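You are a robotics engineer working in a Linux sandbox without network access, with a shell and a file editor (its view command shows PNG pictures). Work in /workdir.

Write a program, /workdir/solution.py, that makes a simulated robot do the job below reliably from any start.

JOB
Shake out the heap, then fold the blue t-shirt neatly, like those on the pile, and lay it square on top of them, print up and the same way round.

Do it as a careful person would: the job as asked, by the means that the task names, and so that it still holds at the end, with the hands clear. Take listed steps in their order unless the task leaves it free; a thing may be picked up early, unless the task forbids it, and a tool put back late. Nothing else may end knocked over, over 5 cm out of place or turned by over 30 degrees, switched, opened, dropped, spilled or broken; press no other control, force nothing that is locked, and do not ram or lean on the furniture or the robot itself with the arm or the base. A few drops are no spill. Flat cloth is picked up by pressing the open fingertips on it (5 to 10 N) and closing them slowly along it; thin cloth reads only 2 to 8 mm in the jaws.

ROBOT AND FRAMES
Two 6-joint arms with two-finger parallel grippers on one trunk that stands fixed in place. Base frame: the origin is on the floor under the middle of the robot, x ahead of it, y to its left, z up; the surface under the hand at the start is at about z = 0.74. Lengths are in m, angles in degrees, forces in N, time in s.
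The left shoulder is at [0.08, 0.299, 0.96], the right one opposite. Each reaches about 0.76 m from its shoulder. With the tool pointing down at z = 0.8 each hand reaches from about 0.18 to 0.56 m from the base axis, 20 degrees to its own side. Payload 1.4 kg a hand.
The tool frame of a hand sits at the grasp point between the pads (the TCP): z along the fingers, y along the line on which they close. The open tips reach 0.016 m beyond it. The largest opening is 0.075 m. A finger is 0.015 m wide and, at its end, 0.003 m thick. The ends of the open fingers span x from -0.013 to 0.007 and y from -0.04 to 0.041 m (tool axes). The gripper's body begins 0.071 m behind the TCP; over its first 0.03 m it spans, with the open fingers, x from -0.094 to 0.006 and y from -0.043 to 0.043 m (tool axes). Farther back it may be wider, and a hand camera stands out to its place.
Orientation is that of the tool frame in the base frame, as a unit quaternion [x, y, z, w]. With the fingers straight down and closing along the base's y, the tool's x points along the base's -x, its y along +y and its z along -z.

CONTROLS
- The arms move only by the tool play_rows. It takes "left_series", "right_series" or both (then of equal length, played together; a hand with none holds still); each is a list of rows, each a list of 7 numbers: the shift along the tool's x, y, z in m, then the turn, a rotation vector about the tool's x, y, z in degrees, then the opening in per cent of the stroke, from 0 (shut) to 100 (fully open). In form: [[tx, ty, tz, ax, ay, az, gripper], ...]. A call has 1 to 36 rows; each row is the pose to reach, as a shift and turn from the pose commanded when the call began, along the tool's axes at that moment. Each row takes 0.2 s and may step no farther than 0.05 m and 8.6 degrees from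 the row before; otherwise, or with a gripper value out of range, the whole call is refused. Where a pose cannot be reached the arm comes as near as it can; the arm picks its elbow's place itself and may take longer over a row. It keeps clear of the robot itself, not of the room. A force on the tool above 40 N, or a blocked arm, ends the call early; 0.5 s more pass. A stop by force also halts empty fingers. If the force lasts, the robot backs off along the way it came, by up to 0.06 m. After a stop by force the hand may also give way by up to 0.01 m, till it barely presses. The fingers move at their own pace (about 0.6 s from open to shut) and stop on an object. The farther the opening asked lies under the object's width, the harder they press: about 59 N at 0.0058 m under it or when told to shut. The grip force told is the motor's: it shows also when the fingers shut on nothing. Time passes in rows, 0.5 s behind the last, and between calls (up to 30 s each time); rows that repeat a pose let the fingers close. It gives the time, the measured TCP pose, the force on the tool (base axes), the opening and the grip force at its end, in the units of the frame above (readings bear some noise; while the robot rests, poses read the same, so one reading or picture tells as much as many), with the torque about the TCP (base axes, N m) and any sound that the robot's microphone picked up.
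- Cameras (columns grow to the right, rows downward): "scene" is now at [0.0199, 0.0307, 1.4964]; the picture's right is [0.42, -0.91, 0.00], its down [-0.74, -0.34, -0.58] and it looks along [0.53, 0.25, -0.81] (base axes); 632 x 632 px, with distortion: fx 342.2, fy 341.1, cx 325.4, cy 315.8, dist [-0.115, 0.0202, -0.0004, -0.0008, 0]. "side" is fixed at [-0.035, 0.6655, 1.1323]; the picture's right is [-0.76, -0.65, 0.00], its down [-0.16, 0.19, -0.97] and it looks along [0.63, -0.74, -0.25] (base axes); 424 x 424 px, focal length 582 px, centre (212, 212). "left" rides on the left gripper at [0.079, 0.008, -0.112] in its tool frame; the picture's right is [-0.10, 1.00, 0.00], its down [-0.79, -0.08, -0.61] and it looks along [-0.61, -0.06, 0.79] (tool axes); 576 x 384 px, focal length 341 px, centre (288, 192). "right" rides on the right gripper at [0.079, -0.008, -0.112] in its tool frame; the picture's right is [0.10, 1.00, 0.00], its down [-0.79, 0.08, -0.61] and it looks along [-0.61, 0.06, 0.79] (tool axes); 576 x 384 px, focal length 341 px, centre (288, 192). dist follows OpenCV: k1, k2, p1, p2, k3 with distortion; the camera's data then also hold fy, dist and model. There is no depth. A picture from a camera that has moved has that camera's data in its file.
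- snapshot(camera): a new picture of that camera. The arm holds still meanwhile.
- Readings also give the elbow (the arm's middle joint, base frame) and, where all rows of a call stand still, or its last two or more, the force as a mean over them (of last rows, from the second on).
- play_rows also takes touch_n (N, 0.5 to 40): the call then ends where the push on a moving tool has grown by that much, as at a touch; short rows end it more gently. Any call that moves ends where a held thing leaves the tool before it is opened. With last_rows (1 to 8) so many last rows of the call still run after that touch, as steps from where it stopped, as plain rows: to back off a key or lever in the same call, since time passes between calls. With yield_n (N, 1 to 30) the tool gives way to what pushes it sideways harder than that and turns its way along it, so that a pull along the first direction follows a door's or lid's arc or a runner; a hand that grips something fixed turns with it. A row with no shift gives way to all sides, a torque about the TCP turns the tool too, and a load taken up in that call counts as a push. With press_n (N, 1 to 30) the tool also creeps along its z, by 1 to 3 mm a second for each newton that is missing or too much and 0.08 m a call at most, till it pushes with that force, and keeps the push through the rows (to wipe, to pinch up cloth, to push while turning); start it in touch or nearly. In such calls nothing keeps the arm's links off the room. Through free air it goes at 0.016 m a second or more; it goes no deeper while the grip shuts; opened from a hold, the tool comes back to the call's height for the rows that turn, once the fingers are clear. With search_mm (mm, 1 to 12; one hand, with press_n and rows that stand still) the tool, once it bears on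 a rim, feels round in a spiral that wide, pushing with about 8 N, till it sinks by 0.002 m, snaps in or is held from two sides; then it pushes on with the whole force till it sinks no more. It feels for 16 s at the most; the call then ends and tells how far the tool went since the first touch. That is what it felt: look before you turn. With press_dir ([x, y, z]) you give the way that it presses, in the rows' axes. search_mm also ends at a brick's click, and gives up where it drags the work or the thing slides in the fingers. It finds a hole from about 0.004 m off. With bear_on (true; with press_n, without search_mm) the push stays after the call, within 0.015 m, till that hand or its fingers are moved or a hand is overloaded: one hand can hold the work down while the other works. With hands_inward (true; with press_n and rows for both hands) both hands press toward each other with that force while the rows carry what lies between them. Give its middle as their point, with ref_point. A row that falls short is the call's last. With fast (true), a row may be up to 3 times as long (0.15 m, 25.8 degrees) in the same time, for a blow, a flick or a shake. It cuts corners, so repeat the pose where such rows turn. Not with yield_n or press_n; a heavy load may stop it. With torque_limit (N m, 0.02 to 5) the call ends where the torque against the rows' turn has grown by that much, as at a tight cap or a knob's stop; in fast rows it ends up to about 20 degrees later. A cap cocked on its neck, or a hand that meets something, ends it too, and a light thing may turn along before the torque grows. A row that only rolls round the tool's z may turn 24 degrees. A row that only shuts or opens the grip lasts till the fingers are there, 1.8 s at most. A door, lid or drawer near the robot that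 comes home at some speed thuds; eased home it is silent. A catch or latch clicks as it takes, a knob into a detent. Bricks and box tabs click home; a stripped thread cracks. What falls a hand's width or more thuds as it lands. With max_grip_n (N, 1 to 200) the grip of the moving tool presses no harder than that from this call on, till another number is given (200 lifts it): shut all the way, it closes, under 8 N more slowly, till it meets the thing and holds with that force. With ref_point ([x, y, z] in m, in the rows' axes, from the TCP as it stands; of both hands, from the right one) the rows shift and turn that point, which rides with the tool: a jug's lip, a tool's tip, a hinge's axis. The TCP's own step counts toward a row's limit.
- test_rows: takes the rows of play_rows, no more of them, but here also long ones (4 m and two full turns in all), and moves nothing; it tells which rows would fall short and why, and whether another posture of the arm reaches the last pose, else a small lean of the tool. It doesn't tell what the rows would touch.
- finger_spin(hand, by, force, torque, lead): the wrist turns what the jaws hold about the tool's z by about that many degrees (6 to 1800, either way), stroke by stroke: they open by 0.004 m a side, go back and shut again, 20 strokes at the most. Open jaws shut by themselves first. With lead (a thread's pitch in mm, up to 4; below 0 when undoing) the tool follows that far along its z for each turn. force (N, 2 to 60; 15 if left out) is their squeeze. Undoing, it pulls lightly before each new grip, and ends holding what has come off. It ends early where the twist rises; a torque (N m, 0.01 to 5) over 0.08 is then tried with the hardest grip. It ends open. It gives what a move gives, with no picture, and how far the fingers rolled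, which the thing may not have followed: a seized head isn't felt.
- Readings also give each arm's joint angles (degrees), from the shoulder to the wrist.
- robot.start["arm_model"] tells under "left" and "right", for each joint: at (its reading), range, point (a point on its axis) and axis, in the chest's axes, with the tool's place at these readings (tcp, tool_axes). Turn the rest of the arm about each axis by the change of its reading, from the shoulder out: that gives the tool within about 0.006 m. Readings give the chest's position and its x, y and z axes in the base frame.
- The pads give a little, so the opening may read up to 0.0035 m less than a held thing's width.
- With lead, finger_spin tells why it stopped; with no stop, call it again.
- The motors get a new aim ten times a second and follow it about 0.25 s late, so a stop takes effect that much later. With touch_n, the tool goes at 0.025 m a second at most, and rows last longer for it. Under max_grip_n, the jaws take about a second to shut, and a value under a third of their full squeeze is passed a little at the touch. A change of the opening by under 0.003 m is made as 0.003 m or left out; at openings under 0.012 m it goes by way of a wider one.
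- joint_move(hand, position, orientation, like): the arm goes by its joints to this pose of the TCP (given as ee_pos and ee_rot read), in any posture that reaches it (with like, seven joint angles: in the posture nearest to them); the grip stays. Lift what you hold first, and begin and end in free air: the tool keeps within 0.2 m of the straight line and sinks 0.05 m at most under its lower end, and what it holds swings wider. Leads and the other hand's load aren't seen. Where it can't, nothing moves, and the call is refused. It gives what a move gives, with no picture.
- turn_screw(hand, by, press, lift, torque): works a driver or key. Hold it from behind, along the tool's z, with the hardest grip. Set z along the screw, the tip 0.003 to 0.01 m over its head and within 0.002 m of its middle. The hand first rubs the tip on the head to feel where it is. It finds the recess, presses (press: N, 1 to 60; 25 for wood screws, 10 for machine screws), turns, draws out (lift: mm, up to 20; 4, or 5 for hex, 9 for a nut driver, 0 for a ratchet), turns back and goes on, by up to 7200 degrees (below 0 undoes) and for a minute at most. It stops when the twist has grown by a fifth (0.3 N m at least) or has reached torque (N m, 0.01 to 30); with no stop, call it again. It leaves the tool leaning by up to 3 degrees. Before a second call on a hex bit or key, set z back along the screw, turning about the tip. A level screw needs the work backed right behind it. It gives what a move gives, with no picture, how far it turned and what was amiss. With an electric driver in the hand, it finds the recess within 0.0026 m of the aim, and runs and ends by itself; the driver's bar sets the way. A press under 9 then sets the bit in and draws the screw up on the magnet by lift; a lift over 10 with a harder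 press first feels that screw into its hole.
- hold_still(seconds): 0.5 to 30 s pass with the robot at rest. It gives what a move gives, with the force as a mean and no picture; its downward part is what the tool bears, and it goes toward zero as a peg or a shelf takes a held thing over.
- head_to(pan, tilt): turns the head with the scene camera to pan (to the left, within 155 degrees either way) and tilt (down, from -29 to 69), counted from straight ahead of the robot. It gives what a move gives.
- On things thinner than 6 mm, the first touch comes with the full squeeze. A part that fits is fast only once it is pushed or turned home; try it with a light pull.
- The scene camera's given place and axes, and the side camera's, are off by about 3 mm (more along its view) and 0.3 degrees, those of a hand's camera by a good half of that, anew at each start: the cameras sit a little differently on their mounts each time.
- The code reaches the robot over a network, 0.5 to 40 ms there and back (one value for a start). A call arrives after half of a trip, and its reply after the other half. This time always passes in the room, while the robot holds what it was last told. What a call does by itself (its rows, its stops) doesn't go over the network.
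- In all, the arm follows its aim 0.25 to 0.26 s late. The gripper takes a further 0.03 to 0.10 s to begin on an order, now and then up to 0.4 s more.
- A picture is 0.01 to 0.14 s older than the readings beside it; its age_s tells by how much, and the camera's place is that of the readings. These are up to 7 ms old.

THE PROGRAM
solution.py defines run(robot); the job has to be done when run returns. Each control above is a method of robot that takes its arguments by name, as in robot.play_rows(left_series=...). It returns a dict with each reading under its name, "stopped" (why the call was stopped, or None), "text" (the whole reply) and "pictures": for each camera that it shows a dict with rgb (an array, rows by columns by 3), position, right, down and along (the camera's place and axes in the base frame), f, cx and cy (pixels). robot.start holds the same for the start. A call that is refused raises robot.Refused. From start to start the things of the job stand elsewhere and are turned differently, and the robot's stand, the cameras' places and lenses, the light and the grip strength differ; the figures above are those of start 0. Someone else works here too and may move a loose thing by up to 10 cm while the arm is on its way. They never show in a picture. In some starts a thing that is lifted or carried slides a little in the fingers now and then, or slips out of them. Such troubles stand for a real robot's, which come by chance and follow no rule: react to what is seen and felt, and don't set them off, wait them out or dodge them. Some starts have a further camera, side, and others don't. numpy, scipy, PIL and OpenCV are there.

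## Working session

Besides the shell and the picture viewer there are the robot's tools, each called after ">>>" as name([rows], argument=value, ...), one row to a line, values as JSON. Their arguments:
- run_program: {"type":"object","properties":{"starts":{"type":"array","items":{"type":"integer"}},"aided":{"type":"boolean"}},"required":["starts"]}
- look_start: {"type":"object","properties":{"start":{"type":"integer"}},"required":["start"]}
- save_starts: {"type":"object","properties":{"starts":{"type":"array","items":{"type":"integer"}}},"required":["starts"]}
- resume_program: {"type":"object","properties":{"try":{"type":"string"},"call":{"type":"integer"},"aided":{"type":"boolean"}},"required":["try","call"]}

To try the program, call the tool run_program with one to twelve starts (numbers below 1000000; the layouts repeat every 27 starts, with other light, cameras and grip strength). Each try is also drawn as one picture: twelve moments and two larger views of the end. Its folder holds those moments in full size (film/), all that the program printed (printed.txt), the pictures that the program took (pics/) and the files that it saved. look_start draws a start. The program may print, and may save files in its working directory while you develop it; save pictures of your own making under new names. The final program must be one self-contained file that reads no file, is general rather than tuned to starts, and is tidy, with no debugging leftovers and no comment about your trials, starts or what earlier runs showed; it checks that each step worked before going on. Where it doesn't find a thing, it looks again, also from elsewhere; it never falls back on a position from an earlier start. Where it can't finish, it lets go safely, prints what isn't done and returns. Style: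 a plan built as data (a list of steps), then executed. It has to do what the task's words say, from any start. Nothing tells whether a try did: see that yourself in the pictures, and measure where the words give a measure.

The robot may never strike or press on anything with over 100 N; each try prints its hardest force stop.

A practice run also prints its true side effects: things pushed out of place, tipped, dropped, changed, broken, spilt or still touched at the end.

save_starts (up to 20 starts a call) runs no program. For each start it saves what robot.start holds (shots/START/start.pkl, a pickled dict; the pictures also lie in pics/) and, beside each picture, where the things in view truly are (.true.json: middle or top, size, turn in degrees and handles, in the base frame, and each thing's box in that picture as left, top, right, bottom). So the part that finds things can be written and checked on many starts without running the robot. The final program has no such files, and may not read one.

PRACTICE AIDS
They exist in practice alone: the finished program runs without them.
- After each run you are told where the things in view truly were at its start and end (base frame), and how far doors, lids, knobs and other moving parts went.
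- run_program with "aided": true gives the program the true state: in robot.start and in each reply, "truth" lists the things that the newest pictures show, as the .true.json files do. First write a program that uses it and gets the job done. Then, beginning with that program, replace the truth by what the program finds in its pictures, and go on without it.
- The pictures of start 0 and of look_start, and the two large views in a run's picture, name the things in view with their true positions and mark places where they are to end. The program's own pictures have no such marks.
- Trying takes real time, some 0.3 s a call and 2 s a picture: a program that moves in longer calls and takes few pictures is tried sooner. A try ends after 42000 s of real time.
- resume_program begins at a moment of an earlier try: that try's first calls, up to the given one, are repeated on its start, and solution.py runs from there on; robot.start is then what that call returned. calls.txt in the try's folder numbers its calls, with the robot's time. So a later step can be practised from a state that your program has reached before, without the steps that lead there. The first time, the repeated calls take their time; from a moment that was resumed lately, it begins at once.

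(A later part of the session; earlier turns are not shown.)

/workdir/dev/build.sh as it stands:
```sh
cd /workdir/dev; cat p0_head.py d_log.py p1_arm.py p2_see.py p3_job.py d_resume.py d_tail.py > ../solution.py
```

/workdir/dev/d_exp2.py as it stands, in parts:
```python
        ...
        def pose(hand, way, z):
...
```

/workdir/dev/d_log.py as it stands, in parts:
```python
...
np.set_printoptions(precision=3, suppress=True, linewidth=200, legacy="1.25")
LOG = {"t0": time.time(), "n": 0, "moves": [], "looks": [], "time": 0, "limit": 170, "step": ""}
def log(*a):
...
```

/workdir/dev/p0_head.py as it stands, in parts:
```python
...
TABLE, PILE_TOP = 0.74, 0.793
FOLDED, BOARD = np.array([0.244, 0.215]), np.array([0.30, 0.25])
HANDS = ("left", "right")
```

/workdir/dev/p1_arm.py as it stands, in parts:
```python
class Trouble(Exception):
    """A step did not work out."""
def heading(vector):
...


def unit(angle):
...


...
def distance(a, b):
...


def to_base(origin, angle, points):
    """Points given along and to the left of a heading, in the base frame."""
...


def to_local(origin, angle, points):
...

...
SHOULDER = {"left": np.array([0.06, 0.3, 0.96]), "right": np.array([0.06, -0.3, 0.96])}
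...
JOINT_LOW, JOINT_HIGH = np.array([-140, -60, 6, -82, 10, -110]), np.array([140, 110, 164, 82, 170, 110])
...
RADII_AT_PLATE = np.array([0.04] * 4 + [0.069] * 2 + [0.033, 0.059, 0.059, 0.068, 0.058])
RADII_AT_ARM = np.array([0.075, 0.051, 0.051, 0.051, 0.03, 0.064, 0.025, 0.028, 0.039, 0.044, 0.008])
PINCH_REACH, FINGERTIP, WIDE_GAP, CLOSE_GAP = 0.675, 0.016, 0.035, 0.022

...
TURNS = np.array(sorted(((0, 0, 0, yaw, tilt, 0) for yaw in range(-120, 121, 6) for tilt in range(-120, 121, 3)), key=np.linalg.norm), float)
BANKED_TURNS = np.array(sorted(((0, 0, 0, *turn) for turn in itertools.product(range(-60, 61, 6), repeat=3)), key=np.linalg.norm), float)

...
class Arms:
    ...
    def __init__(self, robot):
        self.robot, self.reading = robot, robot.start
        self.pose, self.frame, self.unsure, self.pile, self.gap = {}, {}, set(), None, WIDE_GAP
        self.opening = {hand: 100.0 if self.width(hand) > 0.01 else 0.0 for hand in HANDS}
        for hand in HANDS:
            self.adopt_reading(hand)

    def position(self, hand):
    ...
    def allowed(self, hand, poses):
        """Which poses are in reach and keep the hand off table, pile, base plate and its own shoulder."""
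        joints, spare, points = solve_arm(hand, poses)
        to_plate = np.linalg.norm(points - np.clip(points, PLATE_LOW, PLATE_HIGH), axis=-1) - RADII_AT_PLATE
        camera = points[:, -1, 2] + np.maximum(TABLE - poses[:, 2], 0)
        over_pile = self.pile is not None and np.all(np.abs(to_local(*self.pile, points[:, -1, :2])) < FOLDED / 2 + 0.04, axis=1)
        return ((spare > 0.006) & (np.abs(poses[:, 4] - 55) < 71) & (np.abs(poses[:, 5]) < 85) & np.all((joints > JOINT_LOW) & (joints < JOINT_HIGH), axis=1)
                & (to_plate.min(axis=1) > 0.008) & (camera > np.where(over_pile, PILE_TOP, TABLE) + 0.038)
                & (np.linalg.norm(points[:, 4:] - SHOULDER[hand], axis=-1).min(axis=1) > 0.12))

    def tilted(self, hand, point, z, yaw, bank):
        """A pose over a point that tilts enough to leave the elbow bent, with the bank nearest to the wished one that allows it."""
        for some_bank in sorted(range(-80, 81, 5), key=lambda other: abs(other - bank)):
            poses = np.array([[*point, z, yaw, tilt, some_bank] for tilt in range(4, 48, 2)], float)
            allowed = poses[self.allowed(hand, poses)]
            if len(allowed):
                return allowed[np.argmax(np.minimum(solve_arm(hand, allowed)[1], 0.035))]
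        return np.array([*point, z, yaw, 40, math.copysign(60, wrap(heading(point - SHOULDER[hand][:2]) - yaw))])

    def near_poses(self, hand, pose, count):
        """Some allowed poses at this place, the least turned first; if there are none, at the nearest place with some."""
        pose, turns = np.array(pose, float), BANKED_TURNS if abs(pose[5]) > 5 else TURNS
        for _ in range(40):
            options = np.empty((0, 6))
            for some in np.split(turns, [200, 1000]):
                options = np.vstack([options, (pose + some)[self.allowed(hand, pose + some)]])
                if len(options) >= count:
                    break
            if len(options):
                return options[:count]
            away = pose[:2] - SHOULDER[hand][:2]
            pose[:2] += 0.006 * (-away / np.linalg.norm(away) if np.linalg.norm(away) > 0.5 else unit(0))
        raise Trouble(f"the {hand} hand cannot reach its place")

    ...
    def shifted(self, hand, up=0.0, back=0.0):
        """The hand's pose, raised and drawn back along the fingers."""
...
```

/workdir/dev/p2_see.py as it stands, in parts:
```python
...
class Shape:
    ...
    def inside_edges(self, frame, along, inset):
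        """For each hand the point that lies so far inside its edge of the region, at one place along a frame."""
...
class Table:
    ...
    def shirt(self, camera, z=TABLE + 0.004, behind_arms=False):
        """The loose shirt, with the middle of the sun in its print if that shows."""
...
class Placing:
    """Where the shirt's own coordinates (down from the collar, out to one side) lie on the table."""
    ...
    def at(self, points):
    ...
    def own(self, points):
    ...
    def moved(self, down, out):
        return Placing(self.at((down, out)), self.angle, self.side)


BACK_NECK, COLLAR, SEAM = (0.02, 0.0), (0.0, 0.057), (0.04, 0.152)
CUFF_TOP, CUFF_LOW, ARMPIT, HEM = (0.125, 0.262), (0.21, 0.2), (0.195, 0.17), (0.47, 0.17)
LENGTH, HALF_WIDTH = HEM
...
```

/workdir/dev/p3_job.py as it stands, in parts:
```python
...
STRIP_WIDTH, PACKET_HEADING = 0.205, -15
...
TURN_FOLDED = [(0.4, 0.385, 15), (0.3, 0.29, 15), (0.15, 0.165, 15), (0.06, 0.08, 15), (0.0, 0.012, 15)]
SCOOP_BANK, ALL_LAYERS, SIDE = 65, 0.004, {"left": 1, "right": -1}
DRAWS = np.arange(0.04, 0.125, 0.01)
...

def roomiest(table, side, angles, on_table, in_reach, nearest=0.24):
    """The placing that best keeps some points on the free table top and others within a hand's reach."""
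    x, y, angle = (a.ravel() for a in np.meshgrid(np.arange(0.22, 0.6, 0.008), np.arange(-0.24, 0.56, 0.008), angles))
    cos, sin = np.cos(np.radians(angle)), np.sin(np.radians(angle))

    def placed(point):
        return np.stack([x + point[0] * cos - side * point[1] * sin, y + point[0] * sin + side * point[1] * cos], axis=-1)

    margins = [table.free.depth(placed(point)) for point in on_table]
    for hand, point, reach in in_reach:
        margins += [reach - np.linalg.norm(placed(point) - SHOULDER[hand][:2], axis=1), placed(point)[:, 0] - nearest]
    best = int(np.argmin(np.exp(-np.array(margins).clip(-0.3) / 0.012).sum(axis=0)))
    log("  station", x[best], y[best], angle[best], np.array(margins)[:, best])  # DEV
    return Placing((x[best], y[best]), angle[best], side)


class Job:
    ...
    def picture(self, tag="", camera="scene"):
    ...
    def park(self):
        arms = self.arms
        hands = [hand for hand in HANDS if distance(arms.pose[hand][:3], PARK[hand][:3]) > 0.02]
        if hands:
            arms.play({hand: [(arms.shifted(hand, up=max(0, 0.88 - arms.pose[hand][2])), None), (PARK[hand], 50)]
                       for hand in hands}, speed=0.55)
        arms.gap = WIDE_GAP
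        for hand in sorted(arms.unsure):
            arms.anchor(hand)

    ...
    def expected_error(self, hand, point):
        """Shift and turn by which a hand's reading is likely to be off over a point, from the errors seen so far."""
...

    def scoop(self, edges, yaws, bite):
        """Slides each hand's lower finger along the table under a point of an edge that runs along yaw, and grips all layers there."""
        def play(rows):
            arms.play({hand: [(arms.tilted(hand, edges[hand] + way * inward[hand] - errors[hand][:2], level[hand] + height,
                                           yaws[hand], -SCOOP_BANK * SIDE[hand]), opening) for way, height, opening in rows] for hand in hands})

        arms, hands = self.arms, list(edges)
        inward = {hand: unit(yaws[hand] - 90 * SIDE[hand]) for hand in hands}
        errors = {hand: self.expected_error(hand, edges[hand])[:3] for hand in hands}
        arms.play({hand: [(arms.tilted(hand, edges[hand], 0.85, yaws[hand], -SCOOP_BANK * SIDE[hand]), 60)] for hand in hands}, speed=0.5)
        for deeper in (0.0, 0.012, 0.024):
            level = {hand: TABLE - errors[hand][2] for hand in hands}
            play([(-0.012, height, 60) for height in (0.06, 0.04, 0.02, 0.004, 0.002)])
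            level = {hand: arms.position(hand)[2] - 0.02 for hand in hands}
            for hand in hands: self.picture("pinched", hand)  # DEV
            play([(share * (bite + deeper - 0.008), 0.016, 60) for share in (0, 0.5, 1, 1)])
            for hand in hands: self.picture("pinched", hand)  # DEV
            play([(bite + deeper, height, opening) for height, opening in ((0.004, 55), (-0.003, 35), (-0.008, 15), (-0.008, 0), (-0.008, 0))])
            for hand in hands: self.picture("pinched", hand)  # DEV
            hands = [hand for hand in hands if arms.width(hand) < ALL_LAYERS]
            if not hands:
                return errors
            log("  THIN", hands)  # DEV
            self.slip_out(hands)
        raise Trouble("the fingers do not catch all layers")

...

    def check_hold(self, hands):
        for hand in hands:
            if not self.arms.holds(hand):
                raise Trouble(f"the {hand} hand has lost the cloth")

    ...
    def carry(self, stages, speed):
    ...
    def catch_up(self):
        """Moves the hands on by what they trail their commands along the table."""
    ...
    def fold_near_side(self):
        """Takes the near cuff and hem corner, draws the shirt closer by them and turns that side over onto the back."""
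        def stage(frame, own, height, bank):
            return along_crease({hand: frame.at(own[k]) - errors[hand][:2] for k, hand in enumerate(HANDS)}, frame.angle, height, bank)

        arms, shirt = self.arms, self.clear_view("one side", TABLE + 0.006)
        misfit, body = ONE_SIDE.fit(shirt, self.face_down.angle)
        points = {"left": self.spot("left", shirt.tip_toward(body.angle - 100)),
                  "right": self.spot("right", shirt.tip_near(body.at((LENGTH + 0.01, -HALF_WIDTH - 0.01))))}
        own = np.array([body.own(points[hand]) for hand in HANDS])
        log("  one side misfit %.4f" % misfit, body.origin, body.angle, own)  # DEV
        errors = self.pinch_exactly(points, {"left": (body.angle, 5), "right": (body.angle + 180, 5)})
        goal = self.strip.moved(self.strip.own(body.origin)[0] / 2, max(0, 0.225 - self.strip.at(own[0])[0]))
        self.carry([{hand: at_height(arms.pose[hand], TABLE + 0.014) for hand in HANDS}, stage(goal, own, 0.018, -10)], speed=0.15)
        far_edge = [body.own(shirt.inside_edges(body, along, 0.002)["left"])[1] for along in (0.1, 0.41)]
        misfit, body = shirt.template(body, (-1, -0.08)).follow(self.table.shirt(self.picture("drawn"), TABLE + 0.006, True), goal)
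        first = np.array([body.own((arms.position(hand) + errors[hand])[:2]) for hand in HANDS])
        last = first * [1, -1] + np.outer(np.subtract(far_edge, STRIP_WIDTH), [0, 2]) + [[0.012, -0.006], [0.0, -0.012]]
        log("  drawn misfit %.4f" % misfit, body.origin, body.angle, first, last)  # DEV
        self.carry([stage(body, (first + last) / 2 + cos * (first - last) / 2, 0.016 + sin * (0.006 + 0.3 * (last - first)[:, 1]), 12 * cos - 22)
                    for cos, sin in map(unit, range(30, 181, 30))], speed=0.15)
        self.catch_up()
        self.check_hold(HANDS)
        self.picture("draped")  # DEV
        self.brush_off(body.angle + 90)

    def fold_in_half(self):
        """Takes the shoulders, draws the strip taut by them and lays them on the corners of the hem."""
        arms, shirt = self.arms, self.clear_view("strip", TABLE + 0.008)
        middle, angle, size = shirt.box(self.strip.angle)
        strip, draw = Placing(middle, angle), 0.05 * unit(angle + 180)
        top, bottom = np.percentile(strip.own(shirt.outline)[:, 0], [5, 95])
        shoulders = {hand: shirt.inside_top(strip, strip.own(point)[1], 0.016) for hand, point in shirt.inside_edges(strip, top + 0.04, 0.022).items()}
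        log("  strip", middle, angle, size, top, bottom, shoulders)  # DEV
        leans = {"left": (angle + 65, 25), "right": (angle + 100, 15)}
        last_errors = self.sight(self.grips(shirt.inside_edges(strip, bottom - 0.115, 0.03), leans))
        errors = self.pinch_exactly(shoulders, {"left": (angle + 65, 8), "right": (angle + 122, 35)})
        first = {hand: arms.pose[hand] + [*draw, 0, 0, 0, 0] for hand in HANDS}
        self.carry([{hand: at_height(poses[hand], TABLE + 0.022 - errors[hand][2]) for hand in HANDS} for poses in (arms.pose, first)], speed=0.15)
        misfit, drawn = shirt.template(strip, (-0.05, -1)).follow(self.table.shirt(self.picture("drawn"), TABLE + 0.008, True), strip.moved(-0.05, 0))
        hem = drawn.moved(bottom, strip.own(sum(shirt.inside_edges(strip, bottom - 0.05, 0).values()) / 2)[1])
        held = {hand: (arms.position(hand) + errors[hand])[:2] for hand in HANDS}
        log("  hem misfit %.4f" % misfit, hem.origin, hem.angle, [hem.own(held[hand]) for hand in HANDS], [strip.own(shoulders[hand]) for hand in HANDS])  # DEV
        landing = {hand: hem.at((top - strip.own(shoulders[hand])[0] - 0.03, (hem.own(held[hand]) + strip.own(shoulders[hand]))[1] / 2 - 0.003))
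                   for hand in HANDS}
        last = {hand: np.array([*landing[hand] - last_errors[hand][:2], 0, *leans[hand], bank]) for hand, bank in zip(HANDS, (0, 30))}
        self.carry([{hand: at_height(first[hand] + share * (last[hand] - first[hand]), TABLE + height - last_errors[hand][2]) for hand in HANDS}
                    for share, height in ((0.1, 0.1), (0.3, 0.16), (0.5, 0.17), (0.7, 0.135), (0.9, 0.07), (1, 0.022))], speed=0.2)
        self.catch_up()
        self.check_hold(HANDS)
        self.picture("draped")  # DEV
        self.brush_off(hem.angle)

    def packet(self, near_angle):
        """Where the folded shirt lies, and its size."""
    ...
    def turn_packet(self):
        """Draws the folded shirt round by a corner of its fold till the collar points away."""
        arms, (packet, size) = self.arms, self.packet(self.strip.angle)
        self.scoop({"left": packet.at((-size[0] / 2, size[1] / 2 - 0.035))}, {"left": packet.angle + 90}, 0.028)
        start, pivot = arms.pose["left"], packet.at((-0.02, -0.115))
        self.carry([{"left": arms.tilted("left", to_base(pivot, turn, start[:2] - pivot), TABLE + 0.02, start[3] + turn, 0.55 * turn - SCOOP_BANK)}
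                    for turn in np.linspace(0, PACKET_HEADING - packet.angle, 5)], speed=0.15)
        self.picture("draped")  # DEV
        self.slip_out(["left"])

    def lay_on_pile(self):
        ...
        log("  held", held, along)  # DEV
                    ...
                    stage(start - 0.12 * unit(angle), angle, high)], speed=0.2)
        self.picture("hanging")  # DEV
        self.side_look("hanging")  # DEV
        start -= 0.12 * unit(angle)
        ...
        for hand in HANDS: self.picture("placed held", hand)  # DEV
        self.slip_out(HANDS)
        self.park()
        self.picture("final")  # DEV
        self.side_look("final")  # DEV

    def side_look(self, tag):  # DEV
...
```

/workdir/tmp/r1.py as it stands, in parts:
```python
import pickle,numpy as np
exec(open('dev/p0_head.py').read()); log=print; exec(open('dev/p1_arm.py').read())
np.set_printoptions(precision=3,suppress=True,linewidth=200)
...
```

```bash
cd /workdir && cp dev/p3_job.py dev/p3_026_old.py && cp dev/p1_arm.py dev/p1_026_old.py && python3 - <<'E'
import re
p='dev/p1_arm.py'; s=open(p).read()
a=s.index("    def tilted(self"); b=s.index("    def near_poses(self")
s=s[:a]+s[b:]
s=s.replace('''RADII_AT_ARM =''','''RADII_AT_PILE = np.array([0.04] * 6 + [-1, 0.018, 0.043, 0.044, 0.034])
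RADII_AT_ARM =''')
s=s.replace('''BANKED_TURNS = np.array(sorted(((0, 0, 0, *turn) for turn in itertools.product(range(-60, 61, 6), repeat=3)), key=np.linalg.norm), float)''',
'''BANKED_TURNS = np.array(sorted(itertools.product([0], [0], [0, 0.015, 0.03], *[range(-60, 61, 6)] * 3), key=lambda turn: math.hypot(1200 * turn[2], *turn[3:])))''')
s=s.replace('''self.pose, self.frame, self.unsure, self.pile, self.gap = {}, {}, set(), None, WIDE_GAP''','''self.pose, self.frame, self.unsure, self.pile, self.pile_top = {}, {}, set(), None, PILE_TOP''')
s=s.replace("self.gap","ARM_GAP").replace("PINCH_REACH, FINGERTIP, WIDE_GAP, CLOSE_GAP = 0.675, 0.016, 0.035, 0.022","PINCH_REACH, FINGERTIP, ARM_GAP = 0.675, 0.016, 0.035")
a=s.index("        camera = points[:, -1, 2]"); b=s.index("    def near_poses(self")
s=s[:a]+'''        heights = points[..., 2] + np.maximum(TABLE - poses[:, 2:3], 0)
        beside_pile = np.linalg.norm((np.abs(to_local(*self.pile, points[..., :2])) - FOLDED / 2).clip(0), axis=-1) if self.pile else 1
        to_pile = np.hypot(beside_pile, (heights - self.pile_top).clip(0)) - RADII_AT_PILE
        return ((spare > 0.006) & (np.abs(poses[:, 4] - 55) < 71) & (np.abs(poses[:, 5]) < 85) & np.all((joints > JOINT_LOW) & (joints < JOINT_HIGH), axis=1)
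                & (to_plate.min(axis=1) > 0.008) & (to_pile.min(axis=1) > 0) & (heights[:, -1] > TABLE + 0.038)
                & (np.linalg.norm(points[:, 4:] - SHOULDER[hand], axis=-1).min(axis=1) > 0.12))

'''+s[b:]
open(p,'w').write(s)

p='dev/p3_job.py'; s=open(p).read()
s=s.replace("        arms.gap = WIDE_GAP\n","")
s=s.replace('SCOOP_BANK, ALL_LAYERS, SIDE = 65, 0.004,','SCOOP_BANK, ALL_LAYERS, SIDE = 65, 0.003,')
s=s.replace('''def roomiest(''','''def lying(hand, point, z, angle, bank=SCOOP_BANK):
    """A pose with the fingers pointing along a heading, one above the other."""
    return np.array([*point, z, angle + 90 * SIDE[hand], 0, -bank * SIDE[hand]])


def roomiest(''')
a=s.index("    def scoop(self"); b=s.index("    def check_hold(self")
s=s[:a]+'''    def scoop(self, edges, angles, bite):
        """Slides each hand's lower finger along a heading under a point of an edge, and grips all layers there."""
        def play(rows):
            arms.play({hand: [(lying(hand, edges[hand] + way * unit(angles[hand]) - errors[hand][:2], level[hand] + height, angles[hand]), opening)
                              for way, height, opening in rows] for hand in edges})

        arms, errors = self.arms, {hand: self.expected_error(hand, edges[hand])[:3] for hand in edges}
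        arms.play({hand: [(lying(hand, edges[hand], 0.86, angles[hand]), 60)] for hand in edges}, speed=0.5)
        level = {hand: TABLE - errors[hand][2] for hand in edges}
        play([(-0.016, height, 60) for height in (0.06, 0.04, 0.02, 0.006, 0.004)])
        level = {hand: arms.position(hand)[2] - 0.02 for hand in edges}
        for hand in edges: self.picture("pinched", hand)  # DEV
        play([(share * (bite - 0.006), 0.016, 60) for share in (0, 0.33, 0.67, 1, 1)])
        for hand in edges: self.picture("pinched", hand)  # DEV
        play([(bite, height, opening) for height, opening in ((0.004, 55), (-0.003, 35), (-0.008, 15), (-0.008, 0), (-0.008, 0))])
        for hand in edges: self.picture("pinched", hand)  # DEV
        if min(map(arms.width, edges)) < ALL_LAYERS:
            self.slip_out(angles)
            raise Trouble("the fingers do not catch all layers")
        return errors

    def slip_out(self, angles):
        """Opens the fingers that scooped an edge and draws them out against their headings."""
        arms = self.arms
        arms.play({hand: [(arms.pose[hand] + [*(-out * unit(angle)), up, 0, 0, 0], opening)
                          for out, up, opening in ((0, 0.014, None), (0, 0.02, 45), (0.02, 0.022, None), (0.065, 0.024, None), (0.08, 0.06, None))]
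                   for hand, angle in angles.items()})

'''+s[b:]
a=s.index("        self.scoop({\"left\": packet.at("); b=s.index("        self.picture(\"hanging\")  # DEV")
s=s[:a]+'''        self.scoop({"left": packet.at((-size[0] / 2, size[1] / 2 - 0.04))}, {"left": packet.angle + 15}, 0.028)
        start, pivot, turn = arms.pose["left"][:2], packet.at((-0.02, -0.115)), PACKET_HEADING - packet.angle
        self.carry([{"left": lying("left", to_base(pivot, share * turn, start - pivot), TABLE + 0.02, packet.angle + 15 + share * turn, SCOOP_BANK - 42 * share)}
                    for share in np.linspace(0, 1, 5)], speed=0.15)
        self.picture("draped")  # DEV
        self.slip_out({"left": PACKET_HEADING})

    def lay_on_pile(self):
        """Lifts the folded shirt by its sides, next to the collar, and draws it onto the pile."""
        def inward(towards):
            return {hand: towards - 50 * SIDE[hand] for hand in HANDS}

        def stage(centre, towards, z):
            points = {hand: to_base(centre, towards, held[hand] - [along, 0]) for hand in HANDS}
            errors = {hand: self.expected_error(hand, points[hand]) for hand in HANDS}
            return {hand: lying(hand, points[hand] - errors[hand][:2], z - errors[hand][2], inward(towards)[hand]) for hand in HANDS}

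        arms, (packet, size) = self.arms, self.packet(PACKET_HEADING)
        along, angle = size[0] / 2 - 0.045, packet.angle
        errors = self.scoop(self.shirt.inside_edges(packet, along - 0.03, 0), inward(angle), 0.048)
        held = {hand: packet.own((arms.position(hand) + errors[hand])[:2]) for hand in HANDS}
        log("  held", held, along)  # DEV
        (pile, collar), hang, start = self.table.pile, size[0] / 2 + along, packet.at((along, 0))
        end, arms.pile_top = to_base(pile, collar, (along, 0)), PILE_TOP + 0.025
        before, high = end - (hang + 0.02) * unit(collar), PILE_TOP + hang + 0.035
        self.carry([{hand: arms.shifted(hand, up=0.05) for hand in HANDS}, stage(start - 0.06 * unit(angle), angle, TABLE + 0.15),
                    stage(start - 0.12 * unit(angle), angle, high)], speed=0.2)
'''+s[b:]
s=s.replace("        self.slip_out(HANDS)\n        self.park()\n","        self.slip_out(inward(collar))\n        self.park()\n")
open(p,'w').write(s)
E
sed -n 60,120p dev/mock2.py; sh dev/build.sh; python3 dev/mock2.py 0,2,5,16,8,13,15 2>&1 | cut -c1-220
```

```text
            p,gap=orig(w)
            for h in w: DEV.append((h[0],np.linalg.norm((p[h]-w[h])[:3]),np.linalg.norm((p[h]-w[h])[3:]),gap,np.array(w[h]),p[h]))
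            return p,gap
        job.arms.resolved=spy
        def step(name,f):
            t=time.process_time(); t0=job.arms.reading['time']; g['log']('STEP',name); DEV.clear()
            try: f(); res='ok'
            except g['Trouble'] as e: res='TROUBLE '+str(e); job.let_go()
            print(st,name,res,'%.0fs cpu%.1f'%(job.arms.reading['time']-t0,time.process_time()-t),'d%.0f a%.0f g%.0f'%(1000*max(d[1] for d in DEV),max(d[2] for d in DEV),1000*min(d[3] for d in DEV)) if DEV else '',end=' | ',flush=True)
            if name in sys.argv[2:]:
                print()
                for d in DEV:
                    if d[1]>0.001 or d[2]>8: print('   ',d[0],d[4].round(2),(d[5]-d[4]).round(3),'%.3f'%d[3])
        step('survey',job.survey)
        if 'all' in sys.argv:
            synth(full,job.flat,False); step('shake',job.shake_out); job.hem_toward=job.flat.angle; g['ROUNDS']=2; step('spread',job.spread)
            def hem1():
                job.lay_across({'left':job.spreading.at((0.45,0.33)),'right':job.spreading.at((0.02,0.04))}); job.park()
                job.lay_by_hem({'left':job.spreading.at((0.4,0.27)),'right':job.spreading.at((0.1,0.27))}); job.park()
            step('hem1',hem1); step('flat',job.lay_flat)
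        job.shirt=synth(full,job.flat,True); job.placing=job.flat
        step('far',job.fold_far_side)
        synth([(0.02,0),(0,0.057),(0.018,0.103),(0.47,0.103)]+[(a,-b) for a,b in half[::-1]],job.face_down,False); step('near',job.fold_near_side)
        st_=job.strip.moved(job.strip.own(job.face_down.origin)[0],0)
        synth([(0.01,0.1),(0.47,0.1),(0.47,-0.1),(0.01,-0.1)],st_,False); step('half',job.fold_in_half)
        synth([(0,0.1),(0.24,0.1),(0.24,-0.1),(0,-0.1)],g['Placing'](st_.at((0.42,0)),st_.angle+180)); step('turn',job.turn_packet)
        pv=st_.at((0.28,-0.115)); tn=g['PACKET_HEADING']-st_.angle
        synth([(0,0.1),(0.24,0.1),(0.24,-0.1),(0,-0.1)],g['Placing'](g['to_base'](pv,tn,st_.at((0.42,0))-pv),st_.angle+180+tn)); step('pile',job.lay_on_pile)
        print('down',job.face_down.origin.round(2),job.face_down.angle,'strip',job.strip.origin.round(2),job.strip.angle,'pile',job.table.pile[0].round(2),round(job.table.pile[1]))
0 survey ok 2s cpu0.4 d0 a6 g35 | 0 far ok 14s cpu0.2 d0 a30 g35 | 0 near ok 14s cpu0.3 d0 a13 g35 | 0 half ok 17s cpu0.4 d0 a15 g34 | 0 turn ok 14s cpu0.2 d0 a6 g35 | 0 pile ok 22s cpu0.4 d0 a6 g35 | down [0.5  0.35] -7
2 survey ok 2s cpu0.4 d0 a6 g35 | 2 far ok 13s cpu0.2 d0 a35 g35 | 2 near ok 16s cpu0.6 d0 a38 g35 | 2 half ok 17s cpu0.3 d0 a15 g34 | 2 turn ok 14s cpu0.2 d0 a6 g35 | 2 pile ok 22s cpu0.4 d0 a13 g35 | down [0.47 0.34] -
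5 survey ok 2s cpu0.4 d0 a6 g35 | 5 far ok 13s cpu0.2 d0 a40 g35 | 5 near ok 16s cpu0.6 d0 a42 g35 | 5 half ok 17s cpu0.4 d0 a15 g34 | 5 turn ok 14s cpu0.2 d0 a6 g35 | 5 pile ok 22s cpu0.4 d0 a13 g35 | down [0.46 0.35] -
16 survey ok 2s cpu0.2 d0 a6 g35 | 16 far ok 13s cpu0.3 d0 a35 g35 | 16 near ok 15s cpu0.3 d0 a18 g35 | 16 half ok 17s cpu0.3 d0 a22 g34 | 16 turn ok 14s cpu0.2 d0 a6 g35 | 16 pile ok 23s cpu0.4 d0 a17 g35 | down [0.5  0
8 survey ok 2s cpu0.4 d0 a6 g35 | 8 far ok 14s cpu0.5 d15 a55 g35 | 8 near ok 16s cpu0.6 d0 a54 g35 | 8 half ok 17s cpu0.4 d0 a13 g35 | 8 turn ok 14s cpu0.3 d0 a6 g35 | 8 pile ok 22s cpu0.7 d15 a49 g35 | down [0.44 0.41]
13 survey ok 2s cpu0.4 d0 a6 g35 | 13 far ok 14s cpu0.5 d15 a49 g35 | 13 near ok 16s cpu0.6 d0 a51 g35 | 13 half ok 17s cpu0.4 d0 a15 g35 | 13 turn ok 14s cpu0.3 d0 a6 g35 | 13 pile ok 23s cpu1.6 d31 a66 g29 | down [0.44
15 survey ok 2s cpu0.2 d0 a0 g35 | 15 far ok 14s cpu0.4 d15 a52 g35 | 15 near ok 17s cpu0.7 d0 a52 g35 | 15 half ok 17s cpu0.4 d0 a13 g34 | 15 turn ok 14s cpu0.3 d0 a7 g35 | 15 pile ok 24s cpu2.0 d32 a71 g22 | down [0.45
```

```bash
cd /workdir && python3 dev/mock2.py 2,8 far near 2>&1 | cut -c1-150 | awk 'NR%3==1' | head -40;  python3 dev/mock2.py 13 pile 2>&1 | cut -c1-150 | tail -32 | awk 'NR%2==1'
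```

```text
2 survey ok 2s cpu0.4 d0 a6 g35 | 2 far ok 13s cpu0.2 d0 a35 g35 | 
    r [  0.68  -0.09   0.75 104.     5.   -15.  ] [  0.   0.   0.   0.   0. -18.] 0.259
    l [  0.49   0.21   0.85 -76.     5.   -28.  ] [ 0.  0.  0.  6. 12. 12.] 0.187
    r [  0.55  -0.1    0.79 104.     5.    32.39] [  0.   0.   0.   0.   0. -36.] 0.194
    l [  0.59   0.23   0.77 -76.    17.    -4.  ] [0. 0. 0. 6. 6. 0.] 0.255
    r [ 0.6  -0.09  0.78 98.   17.   -2.  ] [  0.   0.   0. -18.  18.   0.] 0.292
2 half ok 17s cpu0.3 d0 a15 g34 | 2 turn ok 14s cpu0.2 d0 a6 g35 | 2 pile ok 22s cpu0.3 d0 a13 g35 | down [0.47 0.34] -76.0 strip [0.41 0.33] -76.0 pi
    r [  0.34  -0.14   1.12 112.     5.   -15.  ] [  0.   0.   0.   0.   0. -12.] 0.334
    r [  0.71   0.01   0.74 112.     5.   -51.  ] [0.    0.    0.015 0.    0.    0.   ] 0.269
    r [  0.51  -0.05   0.82 112.18   5.    22.  ] [  0.   0.   0.   0.   0. -24.] 0.150
    l [  0.54   0.3    0.81 -67.82   5.   -32.39] [ 0.  0.  0.  0.  6. 24.] 0.226
    r [  0.6   -0.01   0.76 112.18   5.    34.  ] [  0.   0.   0.   0.   0. -54.] 0.226
    l [  0.61   0.33   0.82 -55.82  17.   -10.  ] [ 0.  0.  0.  0.  6. 12.] 0.250
13 survey ok 2s cpu0.4 d0 a6 g35 | 13 far ok 14s cpu0.4 d15 a49 g35 | 13 near ok 16s cpu0.5 d0 a51 g35 | 13 half ok 17s cpu0.3 d0 a15 g35 | 13 turn ok
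    r [ 0.67 -0.28  1.    5.14  0.   65.  ] [  0.   0.   0. -24.  18.   6.] 0.091
    r [ 0.73 -0.23  0.96  5.14  0.   65.  ] [  0.   0.   0. -24.  24.   6.] 0.077
    r [ 0.78 -0.18  0.89  5.14  0.   65.  ] [  0.   0.   0. -30.  30.   6.] 0.060
    l [  0.74  -0.04   0.81  85.14   0.   -65.  ] [  0.   0.   0. -24.   0. -18.] 0.029
    r [  0.82  -0.14   0.84 -44.36  36.    75.5 ] [0.    0.    0.015 0.    0.    0.   ] 0.040
down [0.44 0.4 ] -68.0 strip [0.36 0.37] -68.0 pile [ 0.73 -0.14] 45
```

```bash
cd /workdir && python3 - <<'E'
p='dev/p3_job.py'; s=open(p).read()
a=s.index("        def stage(centre, towards, z):"); b=s.index("        self.catch_up()\n        self.picture(\"placed held\")")
s=s[:a]+'''        def stage(frame, z, laid):
            """Poses that have the fold at a frame's origin and at height z, with a share of the shirt laid down."""
            poses = {}
            for hand, (length, out) in held.items():
                point = frame.at((length * laid - 0.02 * (1 - laid), out))
                error = self.expected_error(hand, point)
                poses[hand] = lying(hand, within_reach(hand, point - error[:2]), z + 0.018 + (length - 0.01) * (1 - laid**1.4) - error[2], inward(frame)[hand])
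            return poses

        arms, (packet, size) = self.arms, self.packet(PACKET_HEADING)
        start, goal = packet.moved(-size[0] / 2, 0), Placing(*self.table.pile).moved(-size[0] / 2, 0)
        corners = {hand: goal.at((size[0] - 0.045, 0.07 * SIDE[hand])) for hand in HANDS}
        too_far = {hand: min(0.025, distance(corners[hand], within_reach(hand, corners[hand]))) for hand in HANDS}
        errors = self.scoop({hand: self.shirt.inside_edges(start, size[0] - 0.075 - too_far[hand], 0)[hand] for hand in HANDS}, inward(start), 0.048)
        held = {hand: start.own((arms.position(hand) + errors[hand])[:2]) for hand in HANDS}
        log("  held", held)  # DEV
        self.carry([{hand: arms.shifted(hand, up=0.04) for hand in HANDS}] + [stage(start, TABLE, laid) for laid in (0.7, 0.4)]
                   + [stage(start.moved(0.09, 0), PILE_TOP + 0.03, 0)], speed=0.2)
        self.picture("hanging")  # DEV
        self.side_look("hanging")  # DEV
        start, arms.pile_top = start.moved(0.09, 0), PILE_TOP + 0.025
        self.carry([stage(start.toward(goal, share), PILE_TOP + 0.03, 0) for share in (0.33, 0.67, 0.9, 1, 1)], speed=0.2)
        self.check_hold(HANDS)
        self.picture("hanging")  # DEV
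        self.carry([stage(goal, PILE_TOP, laid) for laid in np.linspace(0, 1, 7)], speed=0.18)
'''+s[b:]
s=s.replace('''        def inward(towards):
            return {hand: towards - 50 * SIDE[hand] for hand in HANDS}''','''        def inward(frame):
            return {hand: frame.angle - 50 * SIDE[hand] for hand in HANDS}''')
s=s.replace("self.slip_out(inward(collar))","self.slip_out(inward(goal))")
s=s.replace('''def roomiest(''','''def within_reach(hand, point):
    away = point - SHOULDER[hand][:2]
    return point - max(0, np.linalg.norm(away) - 0.757) * unit(heading(away))


def roomiest(''')
s=s.replace('''hem.at((top - strip.own(shoulders[hand])[0] - 0.03, ''','''hem.at((top - strip.own(shoulders[hand])[0] - 0.026 + 0.004 * SIDE[hand], ''')
open(p,'w').write(s)
p='dev/p2_see.py'; s=open(p).read()
s=s.replace('''        return Placing(self.at((down, out)), self.angle, self.side)
''','''        return Placing(self.at((down, out)), self.angle, self.side)

    def toward(self, other, share):
        return Placing(self.origin + share * (other.origin - self.origin), self.angle + share * (other.angle - self.angle), self.side)
''')
open(p,'w').write(s)
E
sed -i 's/"limit": 170/"limit": 200/' dev/d_log.py; sh dev/build.sh; python3 dev/mock2.py 13 pile 2>&1 | cut -c1-150 | tail -22 | awk 'NR%2==1'; python3 dev/mock2.py 0,2,8,15,23 all 2>&1 | sed 's/cpu[0-9.]* //g; s/ ok / /g' | cut -c1-420; grep -A16 "STEP pile" tmp/mock/log.txt | head -30 | cut -c1-100
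```

```text
13 survey ok 2s cpu0.4 d0 a6 g35 | 13 far ok 14s cpu0.4 d15 a49 g35 | 13 near ok 16s cpu0.5 d0 a51 g35 | 13 half ok 17s cpu0.3 d0 a15 g34 | 13 turn ok
    r [ 0.67 -0.28  1.01  5.14  0.   65.  ] [  0.   0.   0. -24.  18.   6.] 0.093
    r [ 0.67 -0.28  0.98  5.14  0.   65.  ] [  0.   0.   0. -18.  24.   0.] 0.093
    r [ 0.72 -0.24  0.94  5.14  0.   65.  ] [  0.   0.   0. -24.  24.   0.] 0.079
    r [ 0.76 -0.19  0.88  5.14  0.   65.  ] [  0.   0.   0. -30.  24.  12.] 0.073
    r [ 0.8  -0.15  0.81  5.14  0.   65.  ] [  0.     0.     0.03 -36.    36.     6.  ] 0.038
0 survey 2s d0 a6 g35 | 0 shake 13s d0 a19 g35 | 0 spread TROUBLE the shirt does not open 62s d0 a12 g35 | 0 hem1 31s d42 a53 g35 | 0 flat TROUBLE the shirt does not lie flat on its back 0s  | 0 far 14s d0 a30 g35 | 0 near 14s d0 a13 g35 | 0 half 17s d0 a16 g33 | 0 turn 14s d0 a6 g35 | 0 pile 23s d0 a6 g35 | down [0.5  0.35] -76.0 strip [0.41 0.33] -76.0 pile [ 0.49 -0.31] 4
2 survey 2s d0 a6 g35 | 2 shake 14s d0 a46 g35 | 2 spread 2s d6 a33 g35 | 2 hem1 31s d24 a49 g35 | 2 flat TROUBLE the shirt does not lie flat on its back 95s d47 a39 g35 | 2 far 13s d0 a35 g35 | 2 near 16s d0 a38 g35 | 2 half 17s d0 a16 g33 | 2 turn 14s d0 a6 g35 | 2 pile 23s d0 a13 g35 | down [0.47 0.34] -76.0 strip [0.41 0.33] -76.0 pile [ 0.43 -0.32] -23
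8 survey 2s d0 a6 g35 | 8 shake 15s d6 a78 g35 | 8 spread 2s d6 a33 g35 | 8 hem1 32s d30 a49 g35 | 8 flat TROUBLE the shirt does not lie flat on its back 94s d72 a39 g35 | 8 far 14s d15 a55 g35 | 8 near 16s d0 a54 g35 | 8 half 17s d0 a12 g34 | 8 turn 14s d0 a6 g35 | 8 pile 23s d15 a47 g35 | down [0.44 0.41] -68.0 strip [0.36 0.38] -68.0 pile [ 0.7  -0.13] 34
15 survey 2s d0 a0 g35 | 15 shake 14s d0 a72 g35 | 15 spread 2s d6 a33 g35 | 15 hem1 32s d24 a46 g35 | 15 flat TROUBLE the shirt does not lie flat on its back 94s d72 a39 g35 | 15 far 14s d15 a52 g35 | 15 near 17s d0 a52 g35 | 15 half 17s d0 a13 g35 | 15 turn 14s d0 a6 g35 | 15 pile 23s d30 a60 g35 | down [0.45 0.41] -70.0 strip [0.36 0.38] -70.0 pile [ 0.73 -0.14] 59
23 survey 2s d0 a0 g35 | 23 shake 15s d6 a79 g35 | 23 spread 2s d0 a33 g35 | 23 hem1 32s d18 a43 g35 | 23 flat TROUBLE the shirt does not lie flat on its back 94s d89 a36 g35 | 23 far 14s d15 a49 g35 | 23 near 17s d0 a56 g35 | 23 half 17s d0 a17 g35 | 23 turn 14s d0 a7 g35 | 23 pile 23s d15 a47 g35 | down [0.43 0.42] -66.0 strip [0.35 0.38] -66.0 pile [ 0.72 -0.09] 37
STEP pile
  #116 t=168.0 real=3 rows=4
      l [0.17  0.55  0.965] y60 t5 b0 err=[0 0 0] F=[1 0 0] w=37.5
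      TEXT ['']
  #117 LOOK packet
  packet [0.418 0.134] -15.0 [0.243 0.204]
  #118 t=170.0 real=3 rows=7
      l [0.489 0.22  0.86 ] y25 t0 b-65 err=[0 0 0] F=[1 0 0] w=45.0
      r [0.437 0.024 0.86 ] y-55 t0 b65 err=[0 0 0] F=[0 1 0] w=45.0
      TEXT ['']
  #119 t=171.8 real=3 rows=6
      l [0.483 0.234 0.744] y25 t0 b-65 err=[0 0 0] F=[1 0 0] w=45.0
      r [0.424 0.015 0.744] y-55 t0 b65 err=[0 0 0] F=[0 1 0] w=45.0
      TEXT ['']
  #120 LOOK pinched
  #121 LOOK pinched
  #122 t=173.4 real=3 rows=5
--
STEP pile
  #282 t=205.4 real=10 rows=4
      l [0.17  0.55  0.965] y60 t5 b0 err=[0 0 0] F=[-1 -1  0] w=37.5
      TEXT ['']
  #283 LOOK packet
  packet [0.418 0.134] -15.0 [0.243 0.204]
  #284 t=207.4 real=10 rows=7
      l [0.489 0.22  0.86 ] y25 t0 b-65 err=[0 0 0] F=[-1 -1  0] w=45.0
      r [0.437 0.024 0.86 ] y-55 t0 b65 err=[0 0 0] F=[0 0 0] w=45.0
      TEXT ['']
  #285 t=209.2 real=10 rows=6
      l [0.483 0.234 0.744] y25 t0 b-65 err=[0 0 0] F=[-1 -1  0] w=45.0
```

>>> run_program(starts=[108,109,110,111,112,113,114,116,121,123,124,129], aided=true)

```text
start 108: the program ran to its end; ended at 124 s after 64 calls; force stops 0; side effects: none; picture: runs/027_start108/film.png
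truly, at the start (base frame, m): blue t-shirt middle [0.52, 0.261, 0.775], its own corners (two of the hem, then the upper outer ends) [[0.525, 0.341, 0.742], [0.543, 0.266, 0.741], [0.422, 0.244, 0.741], [0.593, 0.322, 0.743]], the middle of its top edge [0.467, 0.17, 0.741], 17% lying open; folded blue t-shirt middle [0.491, -0.302, 0.783], turned -86.0 degrees; folded blue t-shirt middle [0.485, -0.297, 0.762], turned -89.0 degrees; shirt board middle [0.481, -0.301, 0.746], turned -87.0 degrees
truly, at the end (base frame, m): blue t-shirt middle [0.528, 0.23, 0.746], its own corners (two of the hem, then the upper outer ends) [[0.532, -0.043, 0.755], [0.731, 0.079, 0.753], [0.58, 0.442, 0.763], [0.309, 0.259, 0.747]], the middle of its top edge [0.424, 0.421, 0.743], 80% lying open; folded blue t-shirt middle [0.491, -0.302, 0.783], turned -86.0 degrees; folded blue t-shirt middle [0.485, -0.297, 0.762], turned -89.0 degrees; shirt board middle [0.481, -0.301, 0.746], turned -87.0 degrees
Not done: fold its far side in (row 2 steps farther than a row can; nothing moved).

start 109: the program ran to its end; ended at 187 s after 134 calls; force stops 0; side effects: none; picture: runs/027_start109/film.png
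truly, at the start (base frame, m): blue t-shirt middle [0.448, 0.26, 0.777], its own corners (two of the hem, then the upper outer ends) [[0.38, 0.248, 0.742], [0.425, 0.277, 0.742], [0.559, 0.27, 0.741], [0.434, 0.197, 0.745]], the middle of its top edge [0.482, 0.253, 0.797], 16% lying open; folded blue t-shirt middle [0.435, -0.306, 0.783], turned -104.0 degrees; folded blue t-shirt middle [0.431, -0.3, 0.762], turned -107.0 degrees; shirt board middle [0.426, -0.303, 0.746], turned -105.0 degrees
truly, at the end (base frame, m): blue t-shirt middle [0.354, 0.127, 0.752], its own corners (two of the hem, then the upper outer ends) [[0.289, 0.355, 0.747], [0.493, 0.334, 0.742], [0.52, -0.028, 0.741], [0.287, 0.001, 0.761]], the middle of its top edge [0.302, 0.062, 0.749], 54% lying open; folded blue t-shirt middle [0.435, -0.306, 0.783], turned -104.0 degrees; folded blue t-shirt middle [0.431, -0.3, 0.762], turned -107.0 degrees; shirt board middle [0.426, -0.303, 0.746], turned -105.0 degrees
Not done: spread the shirt (the shirt does not open).

start 110: the program ran to its end; ended at 207 s after 113 calls; force stops 0; side effects: none; picture: runs/027_start110/film.png
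truly, at the start (base frame, m): blue t-shirt middle [0.448, 0.26, 0.777], its own corners (two of the hem, then the upper outer ends) [[0.38, 0.248, 0.742], [0.425, 0.278, 0.742], [0.559, 0.27, 0.741], [0.434, 0.197, 0.745]], the middle of its top edge [0.482, 0.253, 0.797], 16% lying open; folded blue t-shirt middle [0.433, -0.323, 0.783], turned -113.0 degrees; folded blue t-shirt middle [0.429, -0.315, 0.762], turned -116.0 degrees; shirt board middle [0.424, -0.318, 0.746], turned -114.0 degrees
truly, at the end (base frame, m): blue t-shirt middle [0.346, 0.18, 0.751], its own corners (two of the hem, then the upper outer ends) [[0.564, 0.017, 0.742], [0.534, 0.359, 0.752], [0.338, 0.385, 0.76], [0.302, -0.064, 0.741]], the middle of its top edge [0.328, 0.199, 0.746], 62% lying open; folded blue t-shirt middle [0.433, -0.323, 0.783], turned -113.0 degrees; folded blue t-shirt middle [0.429, -0.315, 0.762], turned -116.0 degrees; shirt board middle [0.424, -0.318, 0.746], turned -114.0 degrees

start 111: the program ran to its end; ended at 130 s after 63 calls; force stops 0; side effects: none; picture: runs/027_start111/film.png
truly, at the start (base frame, m): blue t-shirt middle [0.498, 0.26, 0.777], its own corners (two of the hem, then the upper outer ends) [[0.43, 0.248, 0.742], [0.475, 0.277, 0.742], [0.609, 0.27, 0.741], [0.484, 0.197, 0.745]], the middle of its top edge [0.532, 0.253, 0.797], 16% lying open; folded blue t-shirt middle [0.489, -0.269, 0.783], turned -79.0 degrees; folded blue t-shirt middle [0.482, -0.264, 0.762], turned -81.0 degrees; shirt board middle [0.478, -0.269, 0.746], turned -80.0 degrees
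truly, at the end (base frame, m): blue t-shirt middle [0.516, 0.212, 0.746], its own corners (two of the hem, then the upper outer ends) [[0.544, -0.073, 0.749], [0.731, 0.139, 0.741], [0.547, 0.431, 0.749], [0.252, 0.161, 0.745]], the middle of its top edge [0.403, 0.395, 0.742], 78% lying open
Not done: fold its far side in (row 2 steps farther than a row can; nothing moved).

start 112: the program ran to its end; ended at 180 s after 119 calls; force stops 0; side effects: none; picture: runs/027_start112/film.png
truly, at the start (base frame, m): blue t-shirt middle [0.47, 0.261, 0.775], its own corners (two of the hem, then the upper outer ends) [[0.475, 0.341, 0.742], [0.493, 0.266, 0.741], [0.372, 0.244, 0.741], [0.543, 0.322, 0.743]], the middle of its top edge [0.417, 0.17, 0.741], 17% lying open; folded blue t-shirt middle [0.392, -0.326, 0.783], turned -91.0 degrees; folded blue t-shirt middle [0.386, -0.32, 0.762], turned -93.0 degrees; shirt board middle [0.381, -0.324, 0.746], turned -92.0 degrees
truly, at the end (base frame, m): blue t-shirt middle [0.354, -0.321, 0.803], its own corners (two of the hem, then the upper outer ends) [[0.419, -0.217, 0.788], [0.257, -0.227, 0.754], [0.326, -0.394, 0.801], [0.373, -0.315, 0.804]], the middle of its top edge [0.501, -0.348, 0.795], 33% lying open; folded blue t-shirt middle [0.392, -0.326, 0.783], turned -91.0 degrees; folded blue t-shirt middle [0.386, -0.32, 0.762], turned -94.0 degrees; shirt board middle [0.381, -0.324, 0.746], turned -92.0 degrees

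start 113: the program ran to its end; ended at 164 s after 90 calls; force stops 0; side effects: none; picture: runs/027_start113/film.png
truly, at the start (base frame, m): blue t-shirt middle [0.47, 0.261, 0.775], its own corners (two of the hem, then the upper outer ends) [[0.475, 0.341, 0.742], [0.493, 0.266, 0.741], [0.372, 0.244, 0.741], [0.543, 0.322, 0.743]], the middle of its top edge [0.417, 0.17, 0.741], 17% lying open; folded blue t-shirt middle [0.4, -0.281, 0.783], turned -92.0 degrees; folded blue t-shirt middle [0.394, -0.275, 0.762], turned -94.0 degrees; shirt board middle [0.389, -0.279, 0.746], turned -93.0 degrees
truly, at the end (base frame, m): blue t-shirt middle [0.454, 0.14, 0.748], its own corners (two of the hem, then the upper outer ends) [[0.552, -0.091, 0.749], [0.463, -0.092, 0.76], [0.429, 0.243, 0.76], [0.384, 0.256, 0.748]], the middle of its top edge [0.387, 0.341, 0.742], 50% lying open; folded blue t-shirt middle [0.4, -0.281, 0.783], turned -92.0 degrees; folded blue t-shirt middle [0.394, -0.275, 0.762], turned -94.0 degrees; shirt board middle [0.389, -0.279, 0.746], turned -93.0 degrees
Not done: fold it in half (the fingers catch no cloth).

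start 114: the program ran to its end; ended at 122 s after 69 calls; force stops 0; side effects: none; picture: runs/027_start114/film.png
truly, at the start (base frame, m): blue t-shirt middle [0.47, 0.261, 0.775], its own corners (two of the hem, then the upper outer ends) [[0.475, 0.341, 0.742], [0.493, 0.266, 0.741], [0.372, 0.244, 0.741], [0.543, 0.322, 0.743]], the middle of its top edge [0.417, 0.17, 0.741], 17% lying open; folded blue t-shirt middle [0.441, -0.328, 0.783], turned -109.0 degrees; folded blue t-shirt middle [0.437, -0.321, 0.762], turned -111.0 degrees; shirt board middle [0.431, -0.323, 0.746], turned -110.0 degrees
truly, at the end (base frame, m): blue t-shirt middle [0.498, 0.135, 0.748], its own corners (two of the hem, then the upper outer ends) [[0.599, -0.091, 0.747], [0.518, -0.124, 0.756], [0.518, 0.245, 0.766], [0.455, 0.285, 0.748]], the middle of its top edge [0.397, 0.333, 0.748], 48% lying open; folded blue t-shirt middle [0.441, -0.328, 0.783], turned -109.0 degrees; folded blue t-shirt middle [0.437, -0.321, 0.762], turned -111.0 degrees; shirt board middle [0.431, -0.323, 0.746], turned -110.0 degrees
Not done: fold it in half (the cloth is out of reach).

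start 116: the program ran to its end; ended at 191 s after 102 calls; force stops 0; side effects: none; picture: runs/027_start116/film.png
truly, at the start (base frame, m): blue t-shirt middle [0.383, 0.284, 0.777], its own corners (two of the hem, then the upper outer ends) [[0.423, 0.341, 0.742], [0.412, 0.288, 0.742], [0.312, 0.199, 0.741], [0.348, 0.339, 0.745]], the middle of its top edge [0.355, 0.265, 0.797], 17% lying open
truly, at the end (base frame, m): blue t-shirt middle [0.492, 0.191, 0.747], its own corners (two of the hem, then the upper outer ends) [[0.639, -0.006, 0.763], [0.566, -0.042, 0.763], [0.471, 0.298, 0.763], [0.405, 0.273, 0.753]], the middle of its top edge [0.393, 0.39, 0.742], 52% lying open
Not done: fold it in half (the cloth is out of reach).

start 121: the program ran to its end; ended at 144 s after 79 calls; force stops 0; side effects: none; picture: runs/027_start121/film.png
truly, at the start (base frame, m): blue t-shirt middle [0.383, 0.284, 0.777], its own corners (two of the hem, then the upper outer ends) [[0.423, 0.341, 0.742], [0.412, 0.288, 0.742], [0.312, 0.199, 0.741], [0.348, 0.339, 0.745]], the middle of its top edge [0.355, 0.265, 0.797], 17% lying open
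truly, at the end (base frame, m): blue t-shirt middle [0.495, 0.174, 0.748], its own corners (two of the hem, then the upper outer ends) [[0.621, -0.049, 0.759], [0.548, -0.063, 0.76], [0.52, 0.3, 0.769], [0.398, 0.275, 0.746]], the middle of its top edge [0.402, 0.373, 0.742], 50% lying open
Not done: fold it in half (the cloth is out of reach).

start 123: the program ran to its end; ended at 150 s after 78 calls; force stops 0; side effects: none; picture: runs/027_start123/film.png
truly, at the start (base frame, m): blue t-shirt middle [0.383, 0.284, 0.777], its own corners (two of the hem, then the upper outer ends) [[0.423, 0.341, 0.742], [0.412, 0.288, 0.742], [0.312, 0.199, 0.741], [0.348, 0.339, 0.745]], the middle of its top edge [0.355, 0.265, 0.797], 17% lying open; folded blue t-shirt middle [0.723, -0.145, 0.762], turned -34.0 degrees; shirt board middle [0.724, -0.151, 0.746], turned -33.0 degrees; folded blue t-shirt middle [0.73, -0.143, 0.783], turned -31.0 degrees
truly, at the end (base frame, m): blue t-shirt middle [0.45, 0.176, 0.751], its own corners (two of the hem, then the upper outer ends) [[0.581, -0.055, 0.746], [0.464, -0.046, 0.751], [0.441, 0.252, 0.752], [0.377, 0.278, 0.748]], the middle of its top edge [0.367, 0.35, 0.744], 50% lying open
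Not done: fold it in half (the cloth is out of reach).

start 124: the program ran to its end; ended at 202 s after 102 calls; force stops 0; side effects: none; picture: runs/027_start124/film.png
truly, at the start (base frame, m): blue t-shirt middle [0.498, 0.26, 0.777], its own corners (two of the hem, then the upper outer ends) [[0.43, 0.248, 0.742], [0.475, 0.277, 0.742], [0.609, 0.27, 0.741], [0.484, 0.197, 0.745]], the middle of its top edge [0.532, 0.253, 0.797], 16% lying open; folded blue t-shirt middle [0.498, -0.261, 0.783], turned -64.0 degrees; folded blue t-shirt middle [0.49, -0.259, 0.762], turned -66.0 degrees; shirt board middle [0.488, -0.264, 0.746], turned -65.0 degrees
truly, at the end (base frame, m): blue t-shirt middle [0.486, 0.169, 0.752], its own corners (two of the hem, then the upper outer ends) [[0.392, 0.291, 0.743], [0.523, 0.372, 0.742], [0.466, 0.345, 0.765], [0.406, -0.008, 0.742]], the middle of its top edge [0.39, 0.087, 0.742], 44% lying open

start 129: the program ran to its end; ended at 137 s after 79 calls; force stops 0; side effects: none; picture: runs/027_start129/film.png
truly, at the start (base frame, m): blue t-shirt middle [0.47, 0.311, 0.775], its own corners (two of the hem, then the upper outer ends) [[0.475, 0.391, 0.742], [0.493, 0.316, 0.741], [0.372, 0.294, 0.741], [0.543, 0.372, 0.743]], the middle of its top edge [0.417, 0.22, 0.741], 17% lying open; folded blue t-shirt middle [0.437, -0.292, 0.783], turned -70.0 degrees; folded blue t-shirt middle [0.429, -0.289, 0.762], turned -73.0 degrees; shirt board middle [0.426, -0.295, 0.746], turned -71.0 degrees
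truly, at the end (base frame, m): blue t-shirt middle [0.493, 0.132, 0.748], its own corners (two of the hem, then the upper outer ends) [[0.603, -0.101, 0.747], [0.521, -0.113, 0.761], [0.516, 0.252, 0.772], [0.411, 0.232, 0.756]], the middle of its top edge [0.419, 0.34, 0.742], 50% lying open; folded blue t-shirt middle [0.437, -0.292, 0.783], turned -70.0 degrees; folded blue t-shirt middle [0.429, -0.289, 0.762], turned -73.0 degrees; shirt board middle [0.426, -0.295, 0.746], turned -71.0 degrees
Not done: fold it in half (the cloth is out of reach).
```

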